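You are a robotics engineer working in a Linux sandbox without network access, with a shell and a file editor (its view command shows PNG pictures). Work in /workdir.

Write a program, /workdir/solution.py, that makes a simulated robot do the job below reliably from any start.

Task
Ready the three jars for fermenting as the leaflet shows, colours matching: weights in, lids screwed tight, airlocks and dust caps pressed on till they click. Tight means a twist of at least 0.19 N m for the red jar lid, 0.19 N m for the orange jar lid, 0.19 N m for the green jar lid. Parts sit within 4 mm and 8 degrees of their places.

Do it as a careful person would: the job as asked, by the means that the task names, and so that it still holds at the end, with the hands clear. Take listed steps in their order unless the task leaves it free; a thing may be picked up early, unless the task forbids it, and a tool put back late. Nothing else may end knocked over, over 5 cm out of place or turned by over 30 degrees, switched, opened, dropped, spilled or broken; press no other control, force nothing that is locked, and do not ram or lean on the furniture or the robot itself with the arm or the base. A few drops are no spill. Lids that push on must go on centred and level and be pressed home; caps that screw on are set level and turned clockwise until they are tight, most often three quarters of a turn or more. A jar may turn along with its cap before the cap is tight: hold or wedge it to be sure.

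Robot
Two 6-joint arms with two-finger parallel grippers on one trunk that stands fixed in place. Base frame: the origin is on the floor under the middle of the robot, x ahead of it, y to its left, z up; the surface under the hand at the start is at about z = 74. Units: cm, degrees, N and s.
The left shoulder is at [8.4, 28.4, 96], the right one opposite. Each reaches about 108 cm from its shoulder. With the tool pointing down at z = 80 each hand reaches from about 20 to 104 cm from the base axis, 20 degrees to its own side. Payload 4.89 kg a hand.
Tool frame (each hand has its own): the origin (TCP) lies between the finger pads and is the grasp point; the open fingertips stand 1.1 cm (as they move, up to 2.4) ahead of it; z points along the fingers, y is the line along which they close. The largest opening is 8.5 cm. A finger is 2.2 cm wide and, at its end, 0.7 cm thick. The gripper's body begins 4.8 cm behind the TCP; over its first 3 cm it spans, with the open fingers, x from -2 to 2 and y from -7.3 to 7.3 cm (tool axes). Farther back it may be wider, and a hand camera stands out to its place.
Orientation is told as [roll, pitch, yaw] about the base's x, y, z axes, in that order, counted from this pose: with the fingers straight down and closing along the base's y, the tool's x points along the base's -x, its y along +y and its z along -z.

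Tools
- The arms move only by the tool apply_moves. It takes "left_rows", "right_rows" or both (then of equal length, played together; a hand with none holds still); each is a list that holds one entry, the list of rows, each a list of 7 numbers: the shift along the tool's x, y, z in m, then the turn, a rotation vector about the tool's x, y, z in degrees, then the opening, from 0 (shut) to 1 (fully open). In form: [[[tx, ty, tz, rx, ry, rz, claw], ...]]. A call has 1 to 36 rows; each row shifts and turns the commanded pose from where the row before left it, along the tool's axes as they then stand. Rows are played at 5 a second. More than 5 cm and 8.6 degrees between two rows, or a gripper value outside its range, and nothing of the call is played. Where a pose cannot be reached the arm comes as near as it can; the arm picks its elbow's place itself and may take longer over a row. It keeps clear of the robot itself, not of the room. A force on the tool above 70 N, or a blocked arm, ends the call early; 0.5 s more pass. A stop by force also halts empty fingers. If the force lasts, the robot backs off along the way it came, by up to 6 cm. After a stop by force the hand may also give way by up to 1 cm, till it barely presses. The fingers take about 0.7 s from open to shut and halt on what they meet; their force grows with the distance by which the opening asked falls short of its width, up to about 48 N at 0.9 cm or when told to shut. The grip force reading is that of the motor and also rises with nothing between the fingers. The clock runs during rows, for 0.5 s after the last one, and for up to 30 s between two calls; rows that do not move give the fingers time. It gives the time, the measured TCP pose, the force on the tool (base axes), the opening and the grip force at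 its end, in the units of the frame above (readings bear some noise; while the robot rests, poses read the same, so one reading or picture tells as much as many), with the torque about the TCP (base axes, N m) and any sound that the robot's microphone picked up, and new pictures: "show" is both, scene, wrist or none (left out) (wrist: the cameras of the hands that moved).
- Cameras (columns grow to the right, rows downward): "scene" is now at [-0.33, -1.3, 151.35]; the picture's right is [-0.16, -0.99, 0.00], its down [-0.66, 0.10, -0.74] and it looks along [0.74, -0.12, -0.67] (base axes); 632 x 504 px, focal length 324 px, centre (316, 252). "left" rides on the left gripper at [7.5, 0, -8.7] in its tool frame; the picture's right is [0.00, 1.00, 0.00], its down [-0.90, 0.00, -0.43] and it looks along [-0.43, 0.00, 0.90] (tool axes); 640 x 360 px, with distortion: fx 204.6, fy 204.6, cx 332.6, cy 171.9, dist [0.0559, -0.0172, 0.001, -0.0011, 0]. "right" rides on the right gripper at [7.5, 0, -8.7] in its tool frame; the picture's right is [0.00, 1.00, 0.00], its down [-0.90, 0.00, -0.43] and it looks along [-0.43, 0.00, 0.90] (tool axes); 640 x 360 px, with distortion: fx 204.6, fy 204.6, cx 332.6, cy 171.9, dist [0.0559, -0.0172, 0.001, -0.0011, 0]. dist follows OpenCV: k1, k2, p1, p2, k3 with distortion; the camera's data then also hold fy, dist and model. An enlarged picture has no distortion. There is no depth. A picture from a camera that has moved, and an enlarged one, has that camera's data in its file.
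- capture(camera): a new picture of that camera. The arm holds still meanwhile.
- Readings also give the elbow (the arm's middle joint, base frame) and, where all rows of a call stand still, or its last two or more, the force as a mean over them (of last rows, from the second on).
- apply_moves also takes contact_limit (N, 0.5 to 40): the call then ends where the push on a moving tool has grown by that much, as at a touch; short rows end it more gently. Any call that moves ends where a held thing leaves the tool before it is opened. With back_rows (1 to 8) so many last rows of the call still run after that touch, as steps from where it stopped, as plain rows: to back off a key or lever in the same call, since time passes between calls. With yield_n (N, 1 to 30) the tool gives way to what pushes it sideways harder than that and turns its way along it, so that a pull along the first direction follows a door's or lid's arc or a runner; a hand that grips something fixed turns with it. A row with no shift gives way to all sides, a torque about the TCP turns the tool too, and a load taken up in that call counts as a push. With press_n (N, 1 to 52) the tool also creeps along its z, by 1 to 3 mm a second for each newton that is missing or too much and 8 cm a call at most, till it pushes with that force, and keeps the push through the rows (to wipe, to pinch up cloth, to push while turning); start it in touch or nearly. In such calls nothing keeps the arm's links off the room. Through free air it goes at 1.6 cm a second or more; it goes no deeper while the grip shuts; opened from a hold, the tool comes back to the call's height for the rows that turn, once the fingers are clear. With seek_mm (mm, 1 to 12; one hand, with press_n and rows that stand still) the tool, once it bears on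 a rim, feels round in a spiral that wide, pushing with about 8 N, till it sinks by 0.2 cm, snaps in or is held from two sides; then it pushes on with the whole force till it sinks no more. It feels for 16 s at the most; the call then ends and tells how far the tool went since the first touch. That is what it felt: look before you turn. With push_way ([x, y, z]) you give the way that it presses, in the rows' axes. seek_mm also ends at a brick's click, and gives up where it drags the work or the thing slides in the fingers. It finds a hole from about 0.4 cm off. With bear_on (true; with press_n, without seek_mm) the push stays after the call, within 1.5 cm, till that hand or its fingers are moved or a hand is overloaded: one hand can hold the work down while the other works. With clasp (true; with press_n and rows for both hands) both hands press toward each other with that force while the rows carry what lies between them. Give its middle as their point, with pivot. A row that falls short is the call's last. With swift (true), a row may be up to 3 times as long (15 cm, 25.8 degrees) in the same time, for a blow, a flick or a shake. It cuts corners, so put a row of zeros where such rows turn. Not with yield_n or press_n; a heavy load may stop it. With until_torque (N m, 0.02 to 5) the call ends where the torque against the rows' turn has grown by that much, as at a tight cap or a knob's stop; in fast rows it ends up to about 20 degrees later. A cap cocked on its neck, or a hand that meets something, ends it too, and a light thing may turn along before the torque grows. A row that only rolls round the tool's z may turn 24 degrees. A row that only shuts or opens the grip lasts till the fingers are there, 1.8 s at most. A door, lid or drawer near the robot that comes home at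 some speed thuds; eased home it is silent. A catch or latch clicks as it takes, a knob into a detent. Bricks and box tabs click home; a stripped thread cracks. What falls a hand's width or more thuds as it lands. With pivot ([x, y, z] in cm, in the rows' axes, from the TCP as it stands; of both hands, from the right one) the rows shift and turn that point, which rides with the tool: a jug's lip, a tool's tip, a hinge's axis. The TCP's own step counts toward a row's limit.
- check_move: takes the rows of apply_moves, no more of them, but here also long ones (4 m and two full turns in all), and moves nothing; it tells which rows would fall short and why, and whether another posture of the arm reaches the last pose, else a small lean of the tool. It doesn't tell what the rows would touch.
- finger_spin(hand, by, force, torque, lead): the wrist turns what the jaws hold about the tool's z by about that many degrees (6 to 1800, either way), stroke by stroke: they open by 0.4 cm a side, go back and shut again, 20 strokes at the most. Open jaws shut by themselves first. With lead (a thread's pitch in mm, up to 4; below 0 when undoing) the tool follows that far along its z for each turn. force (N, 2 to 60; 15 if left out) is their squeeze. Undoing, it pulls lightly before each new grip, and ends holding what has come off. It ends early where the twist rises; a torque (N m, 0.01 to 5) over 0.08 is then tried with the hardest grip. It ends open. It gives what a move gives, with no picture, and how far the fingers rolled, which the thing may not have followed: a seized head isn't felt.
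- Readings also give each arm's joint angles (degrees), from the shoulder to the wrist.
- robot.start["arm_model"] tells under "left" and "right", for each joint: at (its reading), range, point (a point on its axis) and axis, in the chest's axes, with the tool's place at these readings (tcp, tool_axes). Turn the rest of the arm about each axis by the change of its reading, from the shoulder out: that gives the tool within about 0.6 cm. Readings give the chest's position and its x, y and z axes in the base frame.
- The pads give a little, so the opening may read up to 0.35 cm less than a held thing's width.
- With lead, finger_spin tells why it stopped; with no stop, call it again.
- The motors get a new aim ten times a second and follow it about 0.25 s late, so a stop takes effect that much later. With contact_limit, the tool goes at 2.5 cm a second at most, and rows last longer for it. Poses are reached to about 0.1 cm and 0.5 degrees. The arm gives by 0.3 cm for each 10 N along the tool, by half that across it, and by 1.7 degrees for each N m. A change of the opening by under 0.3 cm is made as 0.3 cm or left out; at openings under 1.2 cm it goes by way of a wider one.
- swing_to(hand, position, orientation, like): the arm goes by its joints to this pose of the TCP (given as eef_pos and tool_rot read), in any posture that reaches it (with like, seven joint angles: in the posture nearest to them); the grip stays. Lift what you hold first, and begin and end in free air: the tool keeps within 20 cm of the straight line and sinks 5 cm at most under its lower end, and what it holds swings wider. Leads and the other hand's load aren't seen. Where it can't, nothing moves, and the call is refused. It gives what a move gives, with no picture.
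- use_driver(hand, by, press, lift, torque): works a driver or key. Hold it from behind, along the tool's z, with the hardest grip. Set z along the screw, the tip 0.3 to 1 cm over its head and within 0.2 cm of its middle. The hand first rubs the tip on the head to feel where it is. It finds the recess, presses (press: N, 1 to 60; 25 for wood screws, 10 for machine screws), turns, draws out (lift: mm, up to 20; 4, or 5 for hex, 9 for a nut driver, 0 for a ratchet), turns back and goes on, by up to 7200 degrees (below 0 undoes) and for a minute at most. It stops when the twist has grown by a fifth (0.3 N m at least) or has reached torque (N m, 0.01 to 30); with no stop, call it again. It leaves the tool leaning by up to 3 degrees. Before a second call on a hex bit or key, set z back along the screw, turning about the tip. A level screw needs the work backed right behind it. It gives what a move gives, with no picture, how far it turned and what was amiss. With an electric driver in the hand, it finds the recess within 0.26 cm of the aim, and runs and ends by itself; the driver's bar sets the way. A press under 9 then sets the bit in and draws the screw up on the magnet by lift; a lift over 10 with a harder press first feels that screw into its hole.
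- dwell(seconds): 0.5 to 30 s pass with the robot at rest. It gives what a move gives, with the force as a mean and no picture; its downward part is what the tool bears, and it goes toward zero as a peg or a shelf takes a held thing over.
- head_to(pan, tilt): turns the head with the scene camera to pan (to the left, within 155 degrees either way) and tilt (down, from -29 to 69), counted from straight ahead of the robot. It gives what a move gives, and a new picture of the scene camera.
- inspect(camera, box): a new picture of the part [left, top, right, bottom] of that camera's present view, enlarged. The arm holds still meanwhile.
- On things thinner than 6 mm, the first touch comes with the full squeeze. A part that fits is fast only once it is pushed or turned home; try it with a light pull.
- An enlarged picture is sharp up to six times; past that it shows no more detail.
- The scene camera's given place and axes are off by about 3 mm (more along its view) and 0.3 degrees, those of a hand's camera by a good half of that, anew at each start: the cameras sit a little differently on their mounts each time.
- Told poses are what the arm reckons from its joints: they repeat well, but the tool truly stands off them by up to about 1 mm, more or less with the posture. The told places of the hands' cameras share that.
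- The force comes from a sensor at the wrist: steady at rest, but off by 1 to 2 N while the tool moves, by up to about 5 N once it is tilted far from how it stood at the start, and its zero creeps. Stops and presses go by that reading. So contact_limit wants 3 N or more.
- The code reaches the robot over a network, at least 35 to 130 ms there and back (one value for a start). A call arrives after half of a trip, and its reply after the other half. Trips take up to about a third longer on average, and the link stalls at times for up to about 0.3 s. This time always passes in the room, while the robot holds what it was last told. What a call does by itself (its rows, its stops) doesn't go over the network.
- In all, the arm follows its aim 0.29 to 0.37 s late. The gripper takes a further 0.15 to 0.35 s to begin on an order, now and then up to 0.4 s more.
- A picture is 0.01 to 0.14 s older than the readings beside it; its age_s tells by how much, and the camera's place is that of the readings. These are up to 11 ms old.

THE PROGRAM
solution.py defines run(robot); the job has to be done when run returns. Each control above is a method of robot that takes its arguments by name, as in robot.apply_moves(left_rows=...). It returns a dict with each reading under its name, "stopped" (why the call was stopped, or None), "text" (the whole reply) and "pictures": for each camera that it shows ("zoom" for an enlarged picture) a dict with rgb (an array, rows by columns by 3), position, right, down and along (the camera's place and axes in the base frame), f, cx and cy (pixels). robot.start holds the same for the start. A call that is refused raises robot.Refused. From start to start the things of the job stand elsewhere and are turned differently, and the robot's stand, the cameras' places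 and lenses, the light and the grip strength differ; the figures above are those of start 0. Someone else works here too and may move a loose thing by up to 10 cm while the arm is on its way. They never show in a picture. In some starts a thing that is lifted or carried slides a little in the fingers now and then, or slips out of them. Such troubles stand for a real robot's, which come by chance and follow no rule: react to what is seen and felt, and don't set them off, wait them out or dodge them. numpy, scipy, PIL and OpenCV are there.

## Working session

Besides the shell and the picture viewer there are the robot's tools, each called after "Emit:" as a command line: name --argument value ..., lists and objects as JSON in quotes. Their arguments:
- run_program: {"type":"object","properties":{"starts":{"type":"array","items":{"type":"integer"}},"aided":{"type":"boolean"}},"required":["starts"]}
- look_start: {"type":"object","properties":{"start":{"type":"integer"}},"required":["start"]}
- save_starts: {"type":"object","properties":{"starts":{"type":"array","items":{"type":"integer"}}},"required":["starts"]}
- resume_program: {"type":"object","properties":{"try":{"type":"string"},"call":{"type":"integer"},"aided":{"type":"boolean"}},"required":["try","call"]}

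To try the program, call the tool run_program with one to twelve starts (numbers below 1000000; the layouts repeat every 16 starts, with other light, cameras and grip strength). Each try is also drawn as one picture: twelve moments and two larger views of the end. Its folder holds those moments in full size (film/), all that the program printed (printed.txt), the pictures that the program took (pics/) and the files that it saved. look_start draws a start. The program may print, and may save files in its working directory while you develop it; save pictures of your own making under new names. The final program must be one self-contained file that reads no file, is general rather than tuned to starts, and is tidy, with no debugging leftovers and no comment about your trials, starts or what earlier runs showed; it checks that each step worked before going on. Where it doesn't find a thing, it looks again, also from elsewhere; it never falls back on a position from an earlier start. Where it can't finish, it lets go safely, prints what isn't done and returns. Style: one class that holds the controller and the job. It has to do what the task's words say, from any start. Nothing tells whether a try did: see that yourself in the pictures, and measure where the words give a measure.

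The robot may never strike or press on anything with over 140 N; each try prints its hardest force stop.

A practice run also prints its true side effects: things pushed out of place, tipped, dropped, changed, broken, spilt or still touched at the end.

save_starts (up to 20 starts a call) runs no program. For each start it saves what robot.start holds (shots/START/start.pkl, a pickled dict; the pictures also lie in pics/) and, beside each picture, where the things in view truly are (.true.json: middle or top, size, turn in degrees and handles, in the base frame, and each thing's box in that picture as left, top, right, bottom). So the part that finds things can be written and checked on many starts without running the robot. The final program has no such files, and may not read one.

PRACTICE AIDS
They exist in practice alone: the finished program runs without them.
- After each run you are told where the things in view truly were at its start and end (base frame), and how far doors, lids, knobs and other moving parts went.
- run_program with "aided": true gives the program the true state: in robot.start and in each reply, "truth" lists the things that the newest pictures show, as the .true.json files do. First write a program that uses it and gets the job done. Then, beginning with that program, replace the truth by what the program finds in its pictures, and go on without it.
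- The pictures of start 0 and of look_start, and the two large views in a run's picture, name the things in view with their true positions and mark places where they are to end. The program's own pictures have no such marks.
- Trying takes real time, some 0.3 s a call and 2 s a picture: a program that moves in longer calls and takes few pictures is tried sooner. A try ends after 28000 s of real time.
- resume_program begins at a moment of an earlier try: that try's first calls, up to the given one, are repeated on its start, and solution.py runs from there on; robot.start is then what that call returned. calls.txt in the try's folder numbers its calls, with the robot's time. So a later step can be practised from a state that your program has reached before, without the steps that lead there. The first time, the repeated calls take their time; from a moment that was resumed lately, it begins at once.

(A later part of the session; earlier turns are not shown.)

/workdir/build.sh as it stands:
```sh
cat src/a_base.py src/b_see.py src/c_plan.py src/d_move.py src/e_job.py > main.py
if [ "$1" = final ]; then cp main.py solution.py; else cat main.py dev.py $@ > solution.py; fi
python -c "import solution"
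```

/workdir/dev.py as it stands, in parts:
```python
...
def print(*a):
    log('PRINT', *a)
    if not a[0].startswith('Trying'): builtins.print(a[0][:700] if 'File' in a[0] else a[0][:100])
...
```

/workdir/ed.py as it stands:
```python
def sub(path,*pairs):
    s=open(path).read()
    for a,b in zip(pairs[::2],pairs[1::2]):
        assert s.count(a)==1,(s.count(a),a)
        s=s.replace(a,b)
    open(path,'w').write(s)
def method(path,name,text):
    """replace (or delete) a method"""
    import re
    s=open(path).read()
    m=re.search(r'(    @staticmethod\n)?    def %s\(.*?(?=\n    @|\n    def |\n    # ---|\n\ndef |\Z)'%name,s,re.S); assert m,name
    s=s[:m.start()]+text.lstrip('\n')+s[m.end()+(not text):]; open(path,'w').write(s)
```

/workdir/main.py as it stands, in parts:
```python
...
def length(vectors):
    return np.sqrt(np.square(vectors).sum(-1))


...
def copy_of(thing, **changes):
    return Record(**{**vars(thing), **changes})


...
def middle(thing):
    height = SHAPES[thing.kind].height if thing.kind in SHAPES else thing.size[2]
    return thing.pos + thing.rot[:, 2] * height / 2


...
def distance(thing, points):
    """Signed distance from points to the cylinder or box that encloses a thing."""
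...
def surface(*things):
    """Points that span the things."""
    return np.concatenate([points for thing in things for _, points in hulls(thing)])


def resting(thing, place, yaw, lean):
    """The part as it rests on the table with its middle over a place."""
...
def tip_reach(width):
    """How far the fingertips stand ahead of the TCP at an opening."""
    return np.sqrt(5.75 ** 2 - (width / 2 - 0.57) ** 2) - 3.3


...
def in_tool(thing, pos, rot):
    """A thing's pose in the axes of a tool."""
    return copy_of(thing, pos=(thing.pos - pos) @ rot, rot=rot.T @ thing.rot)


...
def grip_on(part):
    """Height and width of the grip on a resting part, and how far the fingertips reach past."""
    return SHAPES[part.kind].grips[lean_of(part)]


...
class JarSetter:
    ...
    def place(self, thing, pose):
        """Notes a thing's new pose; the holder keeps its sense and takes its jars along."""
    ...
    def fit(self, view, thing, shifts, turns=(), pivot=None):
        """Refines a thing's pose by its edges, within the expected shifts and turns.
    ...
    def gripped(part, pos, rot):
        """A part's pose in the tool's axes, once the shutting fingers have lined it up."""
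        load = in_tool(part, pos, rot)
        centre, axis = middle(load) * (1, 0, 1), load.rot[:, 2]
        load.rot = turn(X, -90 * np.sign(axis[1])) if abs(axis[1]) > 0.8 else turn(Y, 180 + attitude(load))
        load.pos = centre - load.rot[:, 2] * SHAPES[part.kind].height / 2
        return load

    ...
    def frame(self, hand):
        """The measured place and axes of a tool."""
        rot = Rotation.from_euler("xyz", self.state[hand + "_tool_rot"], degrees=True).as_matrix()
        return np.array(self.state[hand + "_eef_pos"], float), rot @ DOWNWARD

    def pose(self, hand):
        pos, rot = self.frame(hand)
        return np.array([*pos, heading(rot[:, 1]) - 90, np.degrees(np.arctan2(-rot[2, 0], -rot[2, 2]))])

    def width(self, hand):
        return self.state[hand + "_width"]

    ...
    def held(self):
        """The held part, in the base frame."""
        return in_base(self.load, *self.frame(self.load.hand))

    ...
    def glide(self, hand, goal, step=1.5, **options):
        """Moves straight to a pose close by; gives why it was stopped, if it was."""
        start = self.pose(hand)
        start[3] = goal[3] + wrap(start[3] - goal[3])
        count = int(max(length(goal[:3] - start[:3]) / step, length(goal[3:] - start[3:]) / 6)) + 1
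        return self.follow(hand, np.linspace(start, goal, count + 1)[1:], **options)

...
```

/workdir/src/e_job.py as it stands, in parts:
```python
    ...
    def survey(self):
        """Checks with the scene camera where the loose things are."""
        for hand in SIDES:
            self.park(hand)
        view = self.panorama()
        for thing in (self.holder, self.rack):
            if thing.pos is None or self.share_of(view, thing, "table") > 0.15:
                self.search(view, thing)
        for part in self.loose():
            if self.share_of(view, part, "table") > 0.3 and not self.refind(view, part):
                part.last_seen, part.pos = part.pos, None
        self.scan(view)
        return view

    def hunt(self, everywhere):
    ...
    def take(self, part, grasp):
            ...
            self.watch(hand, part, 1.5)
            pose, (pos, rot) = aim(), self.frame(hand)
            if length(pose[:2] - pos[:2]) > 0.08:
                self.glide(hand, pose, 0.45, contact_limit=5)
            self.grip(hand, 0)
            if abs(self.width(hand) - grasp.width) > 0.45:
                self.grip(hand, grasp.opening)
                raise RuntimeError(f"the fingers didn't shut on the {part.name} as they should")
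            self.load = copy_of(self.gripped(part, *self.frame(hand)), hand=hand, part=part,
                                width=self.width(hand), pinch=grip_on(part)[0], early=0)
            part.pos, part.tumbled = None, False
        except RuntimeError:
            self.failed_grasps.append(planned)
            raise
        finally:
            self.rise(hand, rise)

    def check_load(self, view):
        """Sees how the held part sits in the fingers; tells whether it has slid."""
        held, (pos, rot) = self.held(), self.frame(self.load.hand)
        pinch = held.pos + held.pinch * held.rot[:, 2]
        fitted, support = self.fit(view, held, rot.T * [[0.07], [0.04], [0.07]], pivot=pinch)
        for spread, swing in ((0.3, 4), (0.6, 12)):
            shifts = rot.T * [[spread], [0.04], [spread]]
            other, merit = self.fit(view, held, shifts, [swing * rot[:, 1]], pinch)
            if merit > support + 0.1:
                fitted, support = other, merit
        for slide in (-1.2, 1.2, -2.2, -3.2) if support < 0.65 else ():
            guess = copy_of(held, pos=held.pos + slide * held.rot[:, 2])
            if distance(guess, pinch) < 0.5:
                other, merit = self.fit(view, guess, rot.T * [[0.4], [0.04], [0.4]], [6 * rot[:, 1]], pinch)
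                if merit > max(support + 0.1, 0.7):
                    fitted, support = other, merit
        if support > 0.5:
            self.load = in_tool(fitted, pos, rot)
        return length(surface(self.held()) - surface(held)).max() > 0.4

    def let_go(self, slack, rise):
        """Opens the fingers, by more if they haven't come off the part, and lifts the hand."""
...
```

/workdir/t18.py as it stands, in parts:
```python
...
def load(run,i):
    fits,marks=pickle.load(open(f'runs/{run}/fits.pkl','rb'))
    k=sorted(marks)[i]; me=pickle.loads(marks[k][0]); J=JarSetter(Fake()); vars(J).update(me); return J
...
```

View /workdir/m1.png

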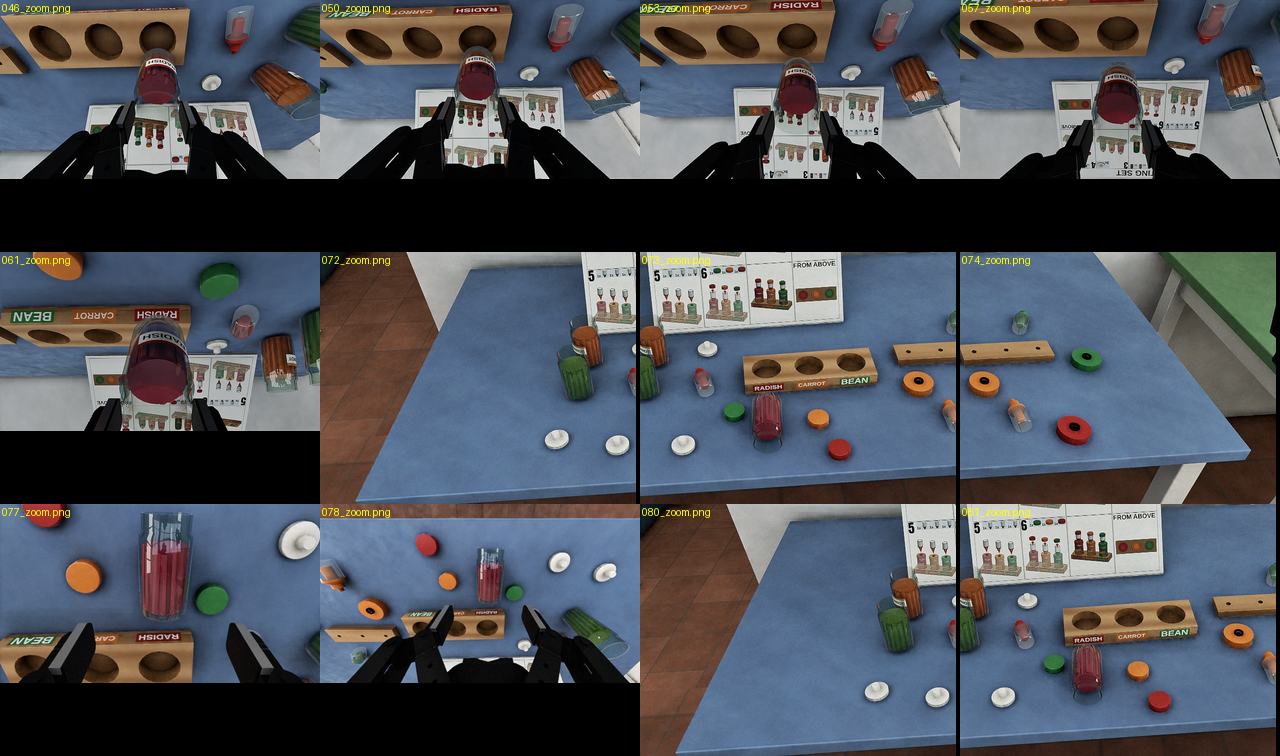

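```bash
cd /workdir && cat > p2.py <<'E'
from ed import *
method('src/e_job.py', 'check_load', '''    def by_the_neck(self):
        """Whether the opening shows that a held jar has slid down to its neck."""
        return self.load.kind == "jar" and self.width(self.load.hand) < 5.15

    def check_load(self, view):
        """Sees how the held part sits in the fingers; tells whether it has slid."""
        held, (pos, rot) = self.held(), self.frame(self.load.hand)
        axis, tips = held.rot[:, 2], pos + tip_reach(held.width) * rot[:, 2]
        pinch = tips if self.by_the_neck() else held.pos + held.pinch * axis

        def best(slides, spread, swing):
            guesses = [copy_of(held, pos=held.pos + slide * axis) for slide in slides]
            shifts = rot.T * [[spread], [0.04], [spread]]
            return max((self.fit(view, guess, shifts, [swing * rot[:, 1]], pinch) for guess in guesses
                        if distance(guess, pinch) < 0.5), key=lambda result: result[1], default=(held, 0))

        if self.by_the_neck():
            fitted, support = best((tips - held.pos) @ axis - np.arange(9, 11, 0.5), 0.25, 3)
        else:
            fitted, support = best([0], 0.07, 0)
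            far, proof = best((-1.2, 1.2, -2.2, -3.2) if support < 0.65 else (), 0.4, 6)
            for other, merit in (best([0], 0.3, 4), best([0], 0.6, 12)):
                if merit > support + 0.1:
                    fitted, support = other, merit
            if proof > max(support + 0.05, 0.7):
                fitted, support = far, proof
        if support > 0.5:
            self.load = in_tool(fitted, pos, rot)
        return length(surface(self.held()) - surface(held)).max() > 0.4
''')
sub('src/e_job.py', '''        finally:
            self.rise(hand, rise)
''', '''        finally:
            self.rise(hand, rise)
        if self.by_the_neck() and self.glide(hand, pose, 0.2, contact_limit=3):
            self.place(part, resting(part, middle(self.held()), axis, lean))
            self.let_go(grasp.opening - grasp.width, 3)
            raise RuntimeError(f"the {part.name} slid down to its neck and was set back")
''', '''                    part.last_seen, part.pos = part.pos, None
                    raise RuntimeError(f"the {part.name} is no longer where it was")
''', '''                    part.last_seen, part.pos = part.pos, None
                    part.tumbled |= part.mishaps > 1
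                    raise RuntimeError(f"the {part.name} is no longer where it was")
''')
E
PYTHONPATH=. python p2.py && awk 'length>110' src/*.py
cat > e20.py <<'E'
class Exp(Dev):
    done = []; hide = False
    def grip(s, hand, o):
        if getattr(s, 'arm_', False) and o == 0:
            s.arm_ = False; s.rise(hand, s.by); super().grip(hand, 0); s.state[hand + '_width'] = 5.48; return
        super().grip(hand, o)
    def rise(s, hand, h):
        if getattr(s, 'less', False) and h > 5: s.less = False; h -= s.by
        super().rise(hand, h)
    def by_the_neck(s): return not s.hide and super().by_the_neck()
    def take(s, p, g):
        if p.kind == 'jar' and p.name not in s.done and g.direct:
            modes = [(3.2, False), (1.1, True), (2.9, True), (1.8, True)]
            s.by, s.hide = modes[(int(abs(s.holder.pos[1]) + .5) + len(s.done)) % 4]
            s.done.append(p.name); s.arm_ = s.less = True
            builtins.print('forced', p.name, 'tilt', g.pose[4], s.by, 'hidden' * s.hide, end='; ')
            try: super().take(p, g)
            finally: s.hide = s.arm_ = s.less = False
            s.load.pos = s.load.pos + s.by * s.load.rot[:, 2]
        else: super().take(p, g)
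    def advance(s, kind):
        if kind != 'jar': raise LookupError('test over')
        return super().advance(kind)
    def undone(s, *k): return super().undone(*k)[:1]
Dev = Exp
E
./build.sh e20.py; sed -n '/def take/,/def let_go/p' src/e_job.py | sed -n '36,52p'
```

```text
        except RuntimeError:
            self.failed_grasps.append(planned)
            raise
        finally:
            self.rise(hand, rise)
        if self.by_the_neck() and self.glide(hand, pose, 0.2, contact_limit=3):
            self.place(part, resting(part, middle(self.held()), axis, lean))
            self.let_go(grasp.opening - grasp.width, 3)
            raise RuntimeError(f"the {part.name} slid down to its neck and was set back")

    def by_the_neck(self):
        """Whether the opening shows that a held jar has slid down to its neck."""
        return self.load.kind == "jar" and self.width(self.load.hand) < 5.15

    def check_load(self, view):
        """Sees how the held part sits in the fingers; tells whether it has slid."""
        held, (pos, rot) = self.held(), self.frame(self.load.hand)
```

Emit:
run_program --starts '[194,195,189,192]' --aided true

```text
start 194: the program ran to its end; ended at 245 s after 122 calls; force stops 0; side effects: none; picture: runs/047_start194/film.png
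truly, at the start (base frame, cm): jar holder middle [86.0, -11.0, 75.4], turned -88.0 degrees; radish jar middle [90.5, 37.1, 79.2], turned -107.0 degrees; pickling weight middle [95.7, 9.6, 75.1], turned 44.0 degrees; carrot jar middle [93.0, 20.3, 79.2], turned -133.0 degrees; pickling weight middle [69.1, 13.1, 75.1], turned -27.0 degrees; bean jar middle [83.6, 21.4, 79.2], turned 116.0 degrees; pickling weight middle [71.3, 24.0, 75.1], turned 47.0 degrees; red jar lid middle [67.5, -45.0, 74.9], turned 40.0 degrees; red airlock middle [95.4, -7.1, 75.6], turned -121.0 degrees; red dust cap middle [65.6, -14.2, 74.7], turned 175.0 degrees; orange jar lid middle [80.8, -32.0, 74.9], turned -115.0 degrees; orange airlock middle [71.8, -36.0, 75.6], turned -179.0 degrees; orange dust cap middle [73.2, -11.3, 74.7], turned -173.0 degrees; green jar lid middle [86.4, -54.8, 74.9], turned -68.0 degrees; green airlock middle [99.9, -45.3, 75.6], turned 156.0 degrees; green dust cap middle [76.2, 4.0, 74.7], turned 131.0 degrees
truly, at the end (base frame, cm): jar holder middle [86.0, -11.0, 75.4], turned -88.0 degrees; radish jar middle [85.8, -2.5, 80.0], turned 164.0 degrees; pickling weight middle [95.7, 9.6, 75.1], turned 44.0 degrees; carrot jar middle [86.1, -10.9, 80.0], turned -103.0 degrees; pickling weight middle [69.1, 13.1, 75.1], turned -27.0 degrees; bean jar middle [86.4, -19.4, 80.0], turned 129.0 degrees; pickling weight middle [71.3, 24.0, 75.1], turned 47.0 degrees; red jar lid middle [67.5, -45.0, 74.9], turned 40.0 degrees; red airlock middle [85.0, 9.8, 75.6], turned -75.0 degrees; red dust cap middle [65.6, -14.2, 74.7], turned 175.0 degrees; orange jar lid middle [80.8, -32.0, 74.9], turned -115.0 degrees; orange airlock middle [71.8, -36.0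, 75.6], turned -179.0 degrees; orange dust cap middle [73.2, -11.3, 74.7], turned -173.0 degrees; green jar lid middle [86.4, -54.8, 74.9], turned -68.0 degrees; green airlock middle [99.9, -45.3, 75.6], turned 156.0 degrees; green dust cap middle [76.2, 4.0, 74.7], turned 131.0 degrees
forced red jar tilt 15.0 1.8 hidden; forced green jar tilt 30.0 3.2 ; forced orange jar tilt -15.0 1.1 hidden; Giving up: test over. Not done: red lid.
real 280s cpu 17s mishaps 3 slips 0 {'red': 'j', 'orange': 'j', 'green': 'j'}

start 195: the program ran to its end; ended at 160 s after 93 calls; force stops 0; side effects: none; picture: runs/047_start195/film.png
truly, at the start (base frame, cm): jar holder middle [86.7, -19.6, 75.4], turned -85.0 degrees; radish jar middle [105.6, 12.5, 79.2], turned 159.0 degrees; pickling weight middle [65.1, -23.8, 75.1], turned 93.0 degrees; carrot jar middle [89.8, 22.4, 79.2], turned -71.0 degrees; pickling weight middle [63.8, -10.2, 75.1], turned -179.0 degrees; bean jar middle [74.2, -20.7, 79.2], turned -44.0 degrees; pickling weight middle [82.5, 7.7, 75.1], turned -165.0 degrees; red jar lid middle [82.0, -55.8, 74.9], turned -15.0 degrees; red airlock middle [73.2, -64.8, 75.6], turned -25.0 degrees; red dust cap middle [75.5, 11.4, 74.7], turned -94.0 degrees; orange jar lid middle [95.6, -68.3, 74.9], turned -22.0 degrees; orange airlock middle [80.6, -30.6, 75.6], turned -121.0 degrees; orange dust cap middle [78.1, -36.7, 74.7], turned -1.0 degrees; green jar lid middle [98.1, -40.4, 74.9], turned -171.0 degrees; green airlock middle [97.5, -27.8, 75.6], turned -78.0 degrees; green dust cap middle [65.8, -36.7, 74.7], turned 157.0 degrees
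truly, at the end (base frame, cm): jar holder middle [86.7, -19.6, 75.4], turned -85.0 degrees; radish jar middle [85.8, -11.3, 80.0], turned 114.0 degrees; pickling weight middle [65.1, -23.8, 75.1], turned 93.0 degrees; carrot jar middle [86.7, -19.5, 80.0], turned -116.0 degrees; pickling weight middle [63.8, -10.2, 75.1], turned -179.0 degrees; bean jar middle [87.5, -28.1, 80.0], turned -45.0 degrees; pickling weight middle [82.5, 7.7, 75.1], turned -165.0 degrees; red jar lid middle [82.0, -55.8, 74.9], turned -15.0 degrees; red airlock middle [73.2, -64.8, 75.6], turned -25.0 degrees; red dust cap middle [75.5, 11.4, 74.7], turned -94.0 degrees; orange jar lid middle [95.6, -68.3, 74.9], turned -22.0 degrees; orange airlock middle [80.6, -30.6, 75.6], turned -121.0 degrees; orange dust cap middle [78.1, -36.7, 74.7], turned -1.0 degrees; green jar lid middle [98.1, -40.4, 74.9], turned -171.0 degrees; green airlock middle [72.6, -47.3, 75.6], turned 90.0 degrees; green dust cap middle [65.8, -36.7, 74.7], turned 157.0 degrees
forced green jar tilt 0.0 3.2 ; forced orange jar tilt 30.0 1.1 hidden; forced red jar tilt 45.0 2.9 hidden; Giving up: test over. Not done: red lid.
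real 179s cpu 10s mishaps 2 slips 0 {'red': 'j', 'orange': 'j', 'green': 'j'}

start 189: the program ran to its end; ended at 176 s after 90 calls; force stops 0; side effects: none; picture: runs/047_start189/film.png
truly, at the start (base frame, cm): jar holder middle [87.0, -15.0, 75.4], turned -90.0 degrees; radish jar middle [94.8, 16.1, 79.2], turned 21.0 degrees; pickling weight middle [71.7, -2.9, 75.1], turned -136.0 degrees; carrot jar middle [72.3, 20.4, 79.2], turned -8.0 degrees; pickling weight middle [82.3, 5.8, 75.1], turned -87.0 degrees; bean jar middle [85.9, 14.6, 79.2], turned -124.0 degrees; pickling weight middle [74.0, 32.2, 75.1], turned 16.0 degrees; red jar lid middle [90.3, -57.1, 74.9], turned -5.0 degrees; red airlock middle [105.8, -53.9, 75.6], turned 169.0 degrees; red dust cap middle [67.7, -32.2, 74.7], turned 180.0 degrees; orange jar lid middle [75.7, -30.6, 74.9], turned 119.0 degrees; orange airlock middle [70.3, -41.0, 75.6], turned 84.0 degrees; orange dust cap middle [77.1, -16.3, 74.7], turned 75.0 degrees; green jar lid middle [82.3, -45.3, 74.9], turned -27.0 degrees; green airlock middle [96.4, -18.1, 75.6], turned -44.0 degrees; green dust cap middle [68.7, -10.9, 74.7], turned 159.0 degrees
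truly, at the end (base frame, cm): jar holder middle [87.0, -15.0, 75.4], turned -90.0 degrees; radish jar middle [87.0, -6.5, 80.0], turned 21.0 degrees; pickling weight middle [71.7, -2.9, 75.1], turned -136.0 degrees; carrot jar middle [87.0, -15.1, 80.0], turned -8.0 degrees; pickling weight middle [82.3, 5.8, 75.1], turned -87.0 degrees; bean jar middle [86.9, -23.6, 80.0], turned -95.0 degrees; pickling weight middle [74.0, 32.2, 75.1], turned 16.0 degrees; red jar lid middle [90.3, -57.1, 74.9], turned -5.0 degrees; red airlock middle [105.8, -53.9, 75.6], turned 169.0 degrees; red dust cap middle [67.7, -32.2, 74.7], turned 180.0 degrees; orange jar lid middle [75.7, -30.6, 74.9], turned 119.0 degrees; orange airlock middle [70.3, -41.0, 75.6], turned 84.0 degrees; orange dust cap middle [77.1, -16.3, 74.7], turned 75.0 degrees; green jar lid middle [82.3, -45.3, 74.9], turned -27.0 degrees; green airlock middle [87.5, -34.7, 75.6], turned 90.0 degrees; green dust cap middle [68.7, -10.9, 74.7], turned 159.0 degrees
forced orange jar tilt 15.0 1.8 hidden; forced red jar tilt -15.0 3.2 ; forced green jar tilt 30.0 1.1 hidden; Giving up: test over. Not done: red lid.
real 193s cpu 11s mishaps 2 slips 0 {'red': 'j', 'orange': 'j', 'green': 'j'}

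start 192: the program ran to its end; ended at 221 s after 128 calls; force stops 0; side effects: none; picture: runs/047_start192/film.png
truly, at the start (base frame, cm): jar holder middle [80.0, -9.7, 75.4], turned 6.0 degrees; radish jar middle [105.0, 14.6, 79.2], turned -58.0 degrees; pickling weight middle [70.2, 7.5, 75.1], turned -159.0 degrees; carrot jar middle [83.2, 24.8, 79.2], turned -118.0 degrees; pickling weight middle [91.8, 12.2, 75.1], turned -121.0 degrees; bean jar middle [68.3, 18.0, 79.2], turned 80.0 degrees; pickling weight middle [69.8, 31.4, 75.1], turned -76.0 degrees; red jar lid middle [71.0, -54.6, 74.9], turned 180.0 degrees; red airlock middle [74.7, -23.5, 75.6], turned 126.0 degrees; red dust cap middle [101.2, 6.1, 74.7], turned -79.0 degrees; orange jar lid middle [74.5, -42.5, 74.9], turned -17.0 degrees; orange airlock middle [89.3, -59.1, 75.6], turned -64.0 degrees; orange dust cap middle [86.6, 1.4, 74.7], turned 50.0 degrees; green jar lid middle [67.6, -33.1, 74.9], turned 126.0 degrees; green airlock middle [93.0, -22.0, 75.6], turned -109.0 degrees; green dust cap middle [76.9, -31.8, 74.7], turned -9.0 degrees
truly, at the end (base frame, cm): jar holder middle [80.1, -9.7, 75.4], turned 6.0 degrees; radish jar middle [71.5, -10.6, 80.0], turned -44.0 degrees; pickling weight middle [70.2, 7.5, 75.1], turned -159.0 degrees; carrot jar middle [80.0, -9.9, 80.0], turned -119.0 degrees; pickling weight middle [91.8, 12.2, 75.1], turned -121.0 degrees; bean jar middle [88.4, -8.8, 80.0], turned 46.0 degrees; pickling weight middle [69.8, 31.4, 75.1], turned -76.0 degrees; red jar lid middle [71.0, -54.6, 74.9], turned 180.0 degrees; red airlock middle [74.7, -23.5, 75.6], turned 126.0 degrees; red dust cap middle [101.2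, 6.1, 74.7], turned -79.0 degrees; orange jar lid middle [74.5, -42.5, 74.9], turned -17.0 degrees; orange airlock middle [89.3, -59.1, 75.6], turned -64.0 degrees; orange dust cap middle [86.6, 1.4, 74.7], turned 50.0 degrees; green jar lid middle [67.6, -33.1, 74.9], turned 126.0 degrees; green airlock middle [93.0, -22.0, 75.6], turned -109.0 degrees; green dust cap middle [76.9, -31.8, 74.7], turned -9.0 degrees
forced orange jar tilt 0.0 2.9 hidden; forced green jar tilt 15.0 1.8 hidden; forced red jar tilt 30.0 3.2 ; Giving up: test over. Not done: red lid.
real 265s cpu 13s mishaps 2 slips 0 {'red': 'j', 'orange': 'j', 'green': 'j'}
```

```bash
cd /workdir; grep -h ^PRINT runs/047_*/log.txt | grep -v "test over" | cut -c1-90; awk '/^MOUNT red/{f=1} /^PRINT/{if(f)exit} f' runs/047_start194/log.txt | grep -E "check_load" | sed -E 's/check_load red jar//; s/d\[[^]]*\]//; s/prior.*//' | cut -c1-70 | head -24
```

```text
PRINT Trying again: the red jar slid down to its neck and was set back.
PRINT Trying again: the red jar slid down to its neck and was set back.
PRINT Trying again: the seat of the red jar isn't to be seen clearly.
PRINT Trying again: the green jar slid down to its neck and was set back.
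PRINT Trying again: the green jar slid down to its neck and was set back.
```

```bash
cd /workdir && awk '/^MOUNT red/{f=1} /^PRINT/{if(f)exit} f' runs/047_start194/log.txt | grep -E "fit[0-9]" | sed -E 's/^ *fit[0-9]+ //; s/<genexpr> red jar//; s/d\[[^]]*\]//; s/prior.*//; s/  +/ /g' | cut -c1-64 | head -30
```

```text
z11 best red jar q0.45 err [ 0.07 -0.02 1.75] tilt 0.2/0 
z11 best red jar q0.82 err [0.07 0.01 0.02] tilt 0.2/0 
z11 best red jar q0.85 err [ 0.3 -0.05 2.75] tilt 15.7/0 
z11 best red jar q0.82 err [0.09 0. 0.01] tilt 0.2/0 
z11 best red jar q0.65 err [ 0.05 -0.06 -2.04] tilt 5.7/0 
z11 best red jar q0.51 err [0.17 0. 2.3 ] tilt 0.4/0 
z11 best red jar q0.59 err [0.97 0. 2.03] tilt 9.9/0 
z11 find_seat holder q0.94 err [ 0.07 0.1 -0.03] tilt 0.0/0 
z12 best red jar q0.40 err [-0.5 0.01 2.69] tilt 0.1/15 
z12 best red jar q0.83 err [-0.35 0.04 1.12] tilt 7.6/15 
z12 best red jar q0.62 err [-0.25 0.05 3. ] tilt 4.7/15 
z12 best red jar q0.86 err [-0.5 0.04 1.15] tilt 8.3/15 
z12 best red jar q0.65 err [0.1 0.03 0.01] tilt 10.1/15 
z12 best red jar q0.77 err [-0.53 -0.01 3.06] tilt 0.6/15 
z12 best red jar q0.76 err [-0.08 0.05 3.07] tilt 0.5/15 
z12 find_seat holder q0.95 err [ 0.05 0.11 -0.04] tilt 0.0/0 
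z13 best red jar q0.39 err [-0.62 0.05 1.06] tilt 0.1/24 
z13 best red jar q0.68 err [-0.14 0.07 0.52] tilt 2.6/24 
z13 best red jar q0.78 err [-0.12 0.04 2.6 ] tilt 6.6/24 
z13 best red jar q0.53 err [ 0.2 0. -1.2] tilt 10.2/24 
z13 best red jar q0.58 err [ 1.07 0.04 -2.85] tilt 12.4/24 
z13 best red jar q0.63 err [-0.25 0.09 0.53] tilt 2.5/24 
z13 best red jar q0.62 err [-0.13 0.08 0.52] tilt 2.7/24 
z13 find_seat holder q0.95 err [ 0.07 0.12 -0.03] tilt 0.0/0 
z14 best red jar q0.42 err [ 0.18 -0. 2.7 ] tilt 0.4/17 
z14 best red jar q0.86 err [0.25 0.03 0.72] tilt 7.9/17 
z14 best red jar q0.60 err [-0.39 -0. 2.98] tilt 7.0/17 
z14 best red jar q0.89 err [0.28 0.03 0.72] tilt 7.8/17 
z14 best red jar q0.56 err [ 1.42 0.01 -0.15] tilt 12.0/17 
z14 best red jar q0.79 err [-0.11 0.05 3.08] tilt 2.6/17 
```

```bash
cd /workdir && cat > p3.py <<'E'
from ed import *
sub('src/e_job.py', '''            self.load = copy_of(self.gripped(part, *self.frame(hand)), hand=hand, part=part,
                                width=self.width(hand), pinch=grip_on(part)[0], early=0)
''', '''            self.load = copy_of(self.gripped(part, *self.frame(hand)), hand=hand, part=part, lean=lean,
                                width=self.width(hand), pinch=grip_on(part)[0], early=0)
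''', '''        pinch = tips if self.by_the_neck() else held.pos + held.pinch * axis

''', '''        pinch = tips if self.by_the_neck() else held.pos + held.pinch * axis
        most = 1.2 if held.kind == "jar" and held.lean == 0 else np.inf  # a jar taken upright hangs plumb

''', '''            shifts = rot.T * [[spread], [0.04], [spread]]
            return max((self.fit(view, guess, shifts, [swing * rot[:, 1]], pinch) for guess in guesses
''', '''            shifts, turns = rot.T * [[spread], [0.04], [spread]], [min(swing, most) * rot[:, 1]]
            return max((self.fit(view, guess, shifts, turns, pinch) for guess in guesses
''')
E
PYTHONPATH=. python p3.py && awk 'length>110' src/*.py; sed -i 's/modes = .*/modes = [(1.8, True), (3.2, True), (1.4, True), (1.8, True)]/' e20.py; ./build.sh e20.py; grep -hE "check_load [a-z]+ jar" runs/02[48]_*/log.txt runs/040_*/log.txt | sed -E 's/.* tilt [0-9.]+\/([0-9]+).*/\1/' | sort -n | uniq -c | tr '\n' ';'
```

```text
    246 0;     81 1;      3 2;
```

Emit:
run_program --starts '[194,195,189]' --aided true

```text
start 194: the program ran to its end; ended at 199 s after 93 calls; force stops 0; side effects: none; picture: runs/048_start194/film.png
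truly, at the start (base frame, cm): jar holder middle [86.0, -11.0, 75.4], turned -88.0 degrees; radish jar middle [90.5, 37.1, 79.2], turned -107.0 degrees; pickling weight middle [95.7, 9.6, 75.1], turned 44.0 degrees; carrot jar middle [93.0, 20.3, 79.2], turned -133.0 degrees; pickling weight middle [69.1, 13.1, 75.1], turned -27.0 degrees; bean jar middle [83.6, 21.4, 79.2], turned 116.0 degrees; pickling weight middle [71.3, 24.0, 75.1], turned 47.0 degrees; red jar lid middle [67.5, -45.0, 74.9], turned 40.0 degrees; red airlock middle [95.4, -7.1, 75.6], turned -121.0 degrees; red dust cap middle [65.6, -14.2, 74.7], turned 175.0 degrees; orange jar lid middle [80.8, -32.0, 74.9], turned -115.0 degrees; orange airlock middle [71.8, -36.0, 75.6], turned -179.0 degrees; orange dust cap middle [73.2, -11.3, 74.7], turned -173.0 degrees; green jar lid middle [86.4, -54.8, 74.9], turned -68.0 degrees; green airlock middle [99.9, -45.3, 75.6], turned 156.0 degrees; green dust cap middle [76.2, 4.0, 74.7], turned 131.0 degrees
truly, at the end (base frame, cm): jar holder middle [86.0, -11.0, 75.4], turned -88.0 degrees; radish jar middle [85.8, -2.4, 80.0], turned -106.0 degrees; pickling weight middle [95.7, 9.6, 75.1], turned 44.0 degrees; carrot jar middle [86.0, -10.9, 80.0], turned -90.0 degrees; pickling weight middle [69.1, 13.1, 75.1], turned -27.0 degrees; bean jar middle [86.2, -19.4, 80.0], turned 57.0 degrees; pickling weight middle [71.3, 24.0, 75.1], turned 47.0 degrees; red jar lid middle [67.5, -45.0, 74.9], turned 40.0 degrees; red airlock middle [85.0, 9.7, 75.6], turned -75.0 degrees; red dust cap middle [65.6, -14.2, 74.7], turned 175.0 degrees; orange jar lid middle [80.8, -32.0, 74.9], turned -115.0 degrees; orange airlock middle [71.8, -36.0,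 75.6], turned -179.0 degrees; orange dust cap middle [73.2, -11.3, 74.7], turned -173.0 degrees; green jar lid middle [86.4, -54.8, 74.9], turned -68.0 degrees; green airlock middle [99.9, -45.3, 75.6], turned 156.0 degrees; green dust cap middle [76.2, 4.0, 74.7], turned 131.0 degrees
forced red jar tilt 15.0 1.8 hidden; forced green jar tilt 30.0 1.8 hidden; forced orange jar tilt -15.0 3.2 hidden; Giving up: test over. Not done: red lid.
real 233s cpu 15s mishaps 2 slips 0 {'red': 'j', 'orange': 'j', 'green': 'j'}

start 195: the program ran to its end; ended at 136 s after 77 calls; force stops 0; side effects: none; picture: runs/048_start195/film.png
truly, at the start (base frame, cm): jar holder middle [86.7, -19.6, 75.4], turned -85.0 degrees; radish jar middle [105.6, 12.5, 79.2], turned 159.0 degrees; pickling weight middle [65.1, -23.8, 75.1], turned 93.0 degrees; carrot jar middle [89.8, 22.4, 79.2], turned -71.0 degrees; pickling weight middle [63.8, -10.2, 75.1], turned -179.0 degrees; bean jar middle [74.2, -20.7, 79.2], turned -44.0 degrees; pickling weight middle [82.5, 7.7, 75.1], turned -165.0 degrees; red jar lid middle [82.0, -55.8, 74.9], turned -15.0 degrees; red airlock middle [73.2, -64.8, 75.6], turned -25.0 degrees; red dust cap middle [75.5, 11.4, 74.7], turned -94.0 degrees; orange jar lid middle [95.6, -68.3, 74.9], turned -22.0 degrees; orange airlock middle [80.6, -30.6, 75.6], turned -121.0 degrees; orange dust cap middle [78.1, -36.7, 74.7], turned -1.0 degrees; green jar lid middle [98.1, -40.4, 74.9], turned -171.0 degrees; green airlock middle [97.5, -27.8, 75.6], turned -78.0 degrees; green dust cap middle [65.8, -36.7, 74.7], turned 157.0 degrees
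truly, at the end (base frame, cm): jar holder middle [86.7, -19.6, 75.4], turned -85.0 degrees; radish jar middle [85.9, -11.2, 80.0], turned 129.0 degrees; pickling weight middle [65.1, -23.8, 75.1], turned 93.0 degrees; carrot jar middle [86.7, -19.7, 80.0], turned -117.0 degrees; pickling weight middle [63.8, -10.2, 75.1], turned -179.0 degrees; bean jar middle [87.4, -28.1, 80.0], turned -44.0 degrees; pickling weight middle [82.5, 7.7, 75.1], turned -165.0 degrees; red jar lid middle [82.0, -55.8, 74.9], turned -15.0 degrees; red airlock middle [73.2, -64.8, 75.6], turned -25.0 degrees; red dust cap middle [75.5, 11.4, 74.7], turned -94.0 degrees; orange jar lid middle [95.6, -68.3, 74.9], turned -22.0 degrees; orange airlock middle [80.6, -30.6, 75.6], turned -121.0 degrees; orange dust cap middle [78.1, -36.7, 74.7], turned -1.0 degrees; green jar lid middle [98.1, -40.4, 74.9], turned -171.0 degrees; green airlock middle [72.3, -48.0, 75.6], turned -89.0 degrees; green dust cap middle [65.8, -36.7, 74.7], turned 157.0 degrees
forced green jar tilt 0.0 1.8 hidden; forced orange jar tilt 30.0 3.2 hidden; forced red jar tilt 45.0 1.4 hidden; Giving up: test over. Not done: red lid.
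real 169s cpu 11s mishaps 1 slips 0 {'red': 'j', 'orange': 'j', 'green': 'j'}

start 189: the program ran to its end; ended at 174 s after 85 calls; force stops 0; side effects: none; picture: runs/048_start189/film.png
truly, at the start (base frame, cm): jar holder middle [87.0, -15.0, 75.4], turned -90.0 degrees; radish jar middle [94.8, 16.1, 79.2], turned 21.0 degrees; pickling weight middle [71.7, -2.9, 75.1], turned -136.0 degrees; carrot jar middle [72.3, 20.4, 79.2], turned -8.0 degrees; pickling weight middle [82.3, 5.8, 75.1], turned -87.0 degrees; bean jar middle [85.9, 14.6, 79.2], turned -124.0 degrees; pickling weight middle [74.0, 32.2, 75.1], turned 16.0 degrees; red jar lid middle [90.3, -57.1, 74.9], turned -5.0 degrees; red airlock middle [105.8, -53.9, 75.6], turned 169.0 degrees; red dust cap middle [67.7, -32.2, 74.7], turned 180.0 degrees; orange jar lid middle [75.7, -30.6, 74.9], turned 119.0 degrees; orange airlock middle [70.3, -41.0, 75.6], turned 84.0 degrees; orange dust cap middle [77.1, -16.3, 74.7], turned 75.0 degrees; green jar lid middle [82.3, -45.3, 74.9], turned -27.0 degrees; green airlock middle [96.4, -18.1, 75.6], turned -44.0 degrees; green dust cap middle [68.7, -10.9, 74.7], turned 159.0 degrees
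truly, at the end (base frame, cm): jar holder middle [87.0, -15.0, 75.4], turned -90.0 degrees; radish jar middle [86.9, -6.4, 80.0], turned -69.0 degrees; pickling weight middle [71.7, -2.9, 75.1], turned -136.0 degrees; carrot jar middle [87.0, -15.1, 80.0], turned -9.0 degrees; pickling weight middle [82.3, 5.8, 75.1], turned -87.0 degrees; bean jar middle [87.1, -23.4, 80.0], turned -133.0 degrees; pickling weight middle [74.0, 32.2, 75.1], turned 16.0 degrees; red jar lid middle [90.3, -57.1, 74.9], turned -5.0 degrees; red airlock middle [105.8, -53.9, 75.6], turned 169.0 degrees; red dust cap middle [67.7, -32.2, 74.7], turned 180.0 degrees; orange jar lid middle [75.7, -30.6, 74.9], turned 119.0 degrees; orange airlock middle [70.3, -41.0, 75.6], turned 84.0 degrees; orange dust cap middle [77.1, -16.3, 74.7], turned 75.0 degrees; green jar lid middle [82.3, -45.3, 74.9], turned -27.0 degrees; green airlock middle [87.6, -35.2, 75.6], turned -90.0 degrees; green dust cap middle [68.7, -10.9, 74.7], turned 159.0 degrees
forced orange jar tilt 15.0 1.8 hidden; forced red jar tilt -15.0 1.8 hidden; forced green jar tilt 30.0 3.2 hidden; Giving up: test over. Not done: red lid.
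real 197s cpu 12s mishaps 2 slips 0 {'red': 'j', 'orange': 'j', 'green': 'j'}
```

```bash
cd /workdir; grep ^PRINT runs/048_*/log.txt | grep -v "test over" | cut -c10-120; grep -h "best" runs/048_*/log.txt | grep jar | sed -E 's/.* tilt [0-9.]+\/([0-9]+).*/\1/' | sort -n | uniq -c | tr '\n' ';'; ./build.sh final && (python sim.py -b 0 1 2 3 4 5 6 7 > o1.txt 2>&1 & python sim.py -b 8 9 10 11 12 13 14 15 > o2.txt 2>&1; wait); cat o1.txt o2.txt | grep -c OK; cp solution.py final_v4.py; md5sum solution.py; grep -nE "open\(|pickle|truth|import os|imwrite|\.save" solution.py; awk 'length>110' solution.py
```

```text
start189/log.txt:PRINT Trying again: the green jar doesn't lie as the grasp was planned.
start194/log.txt:PRINT Trying again: the green jar doesn't lie as the grasp was planned.
     68 0;      8 2;16
406b9e3537a3a2a40c4b068ef1f95a6b  solution.py
```

```bash
cd /workdir; grep -h "^TAKE green jar" runs/048_start189/log.txt runs/048_start194/log.txt | cut -c1-40
```

```text
TAKE green jar [86.3  14.65 79.25] right
TAKE green jar [95.6  15.36 79.25] right
TAKE green jar [83.77 21.55 79.25] right
TAKE green jar [86.55 26.43 79.25] left 
```

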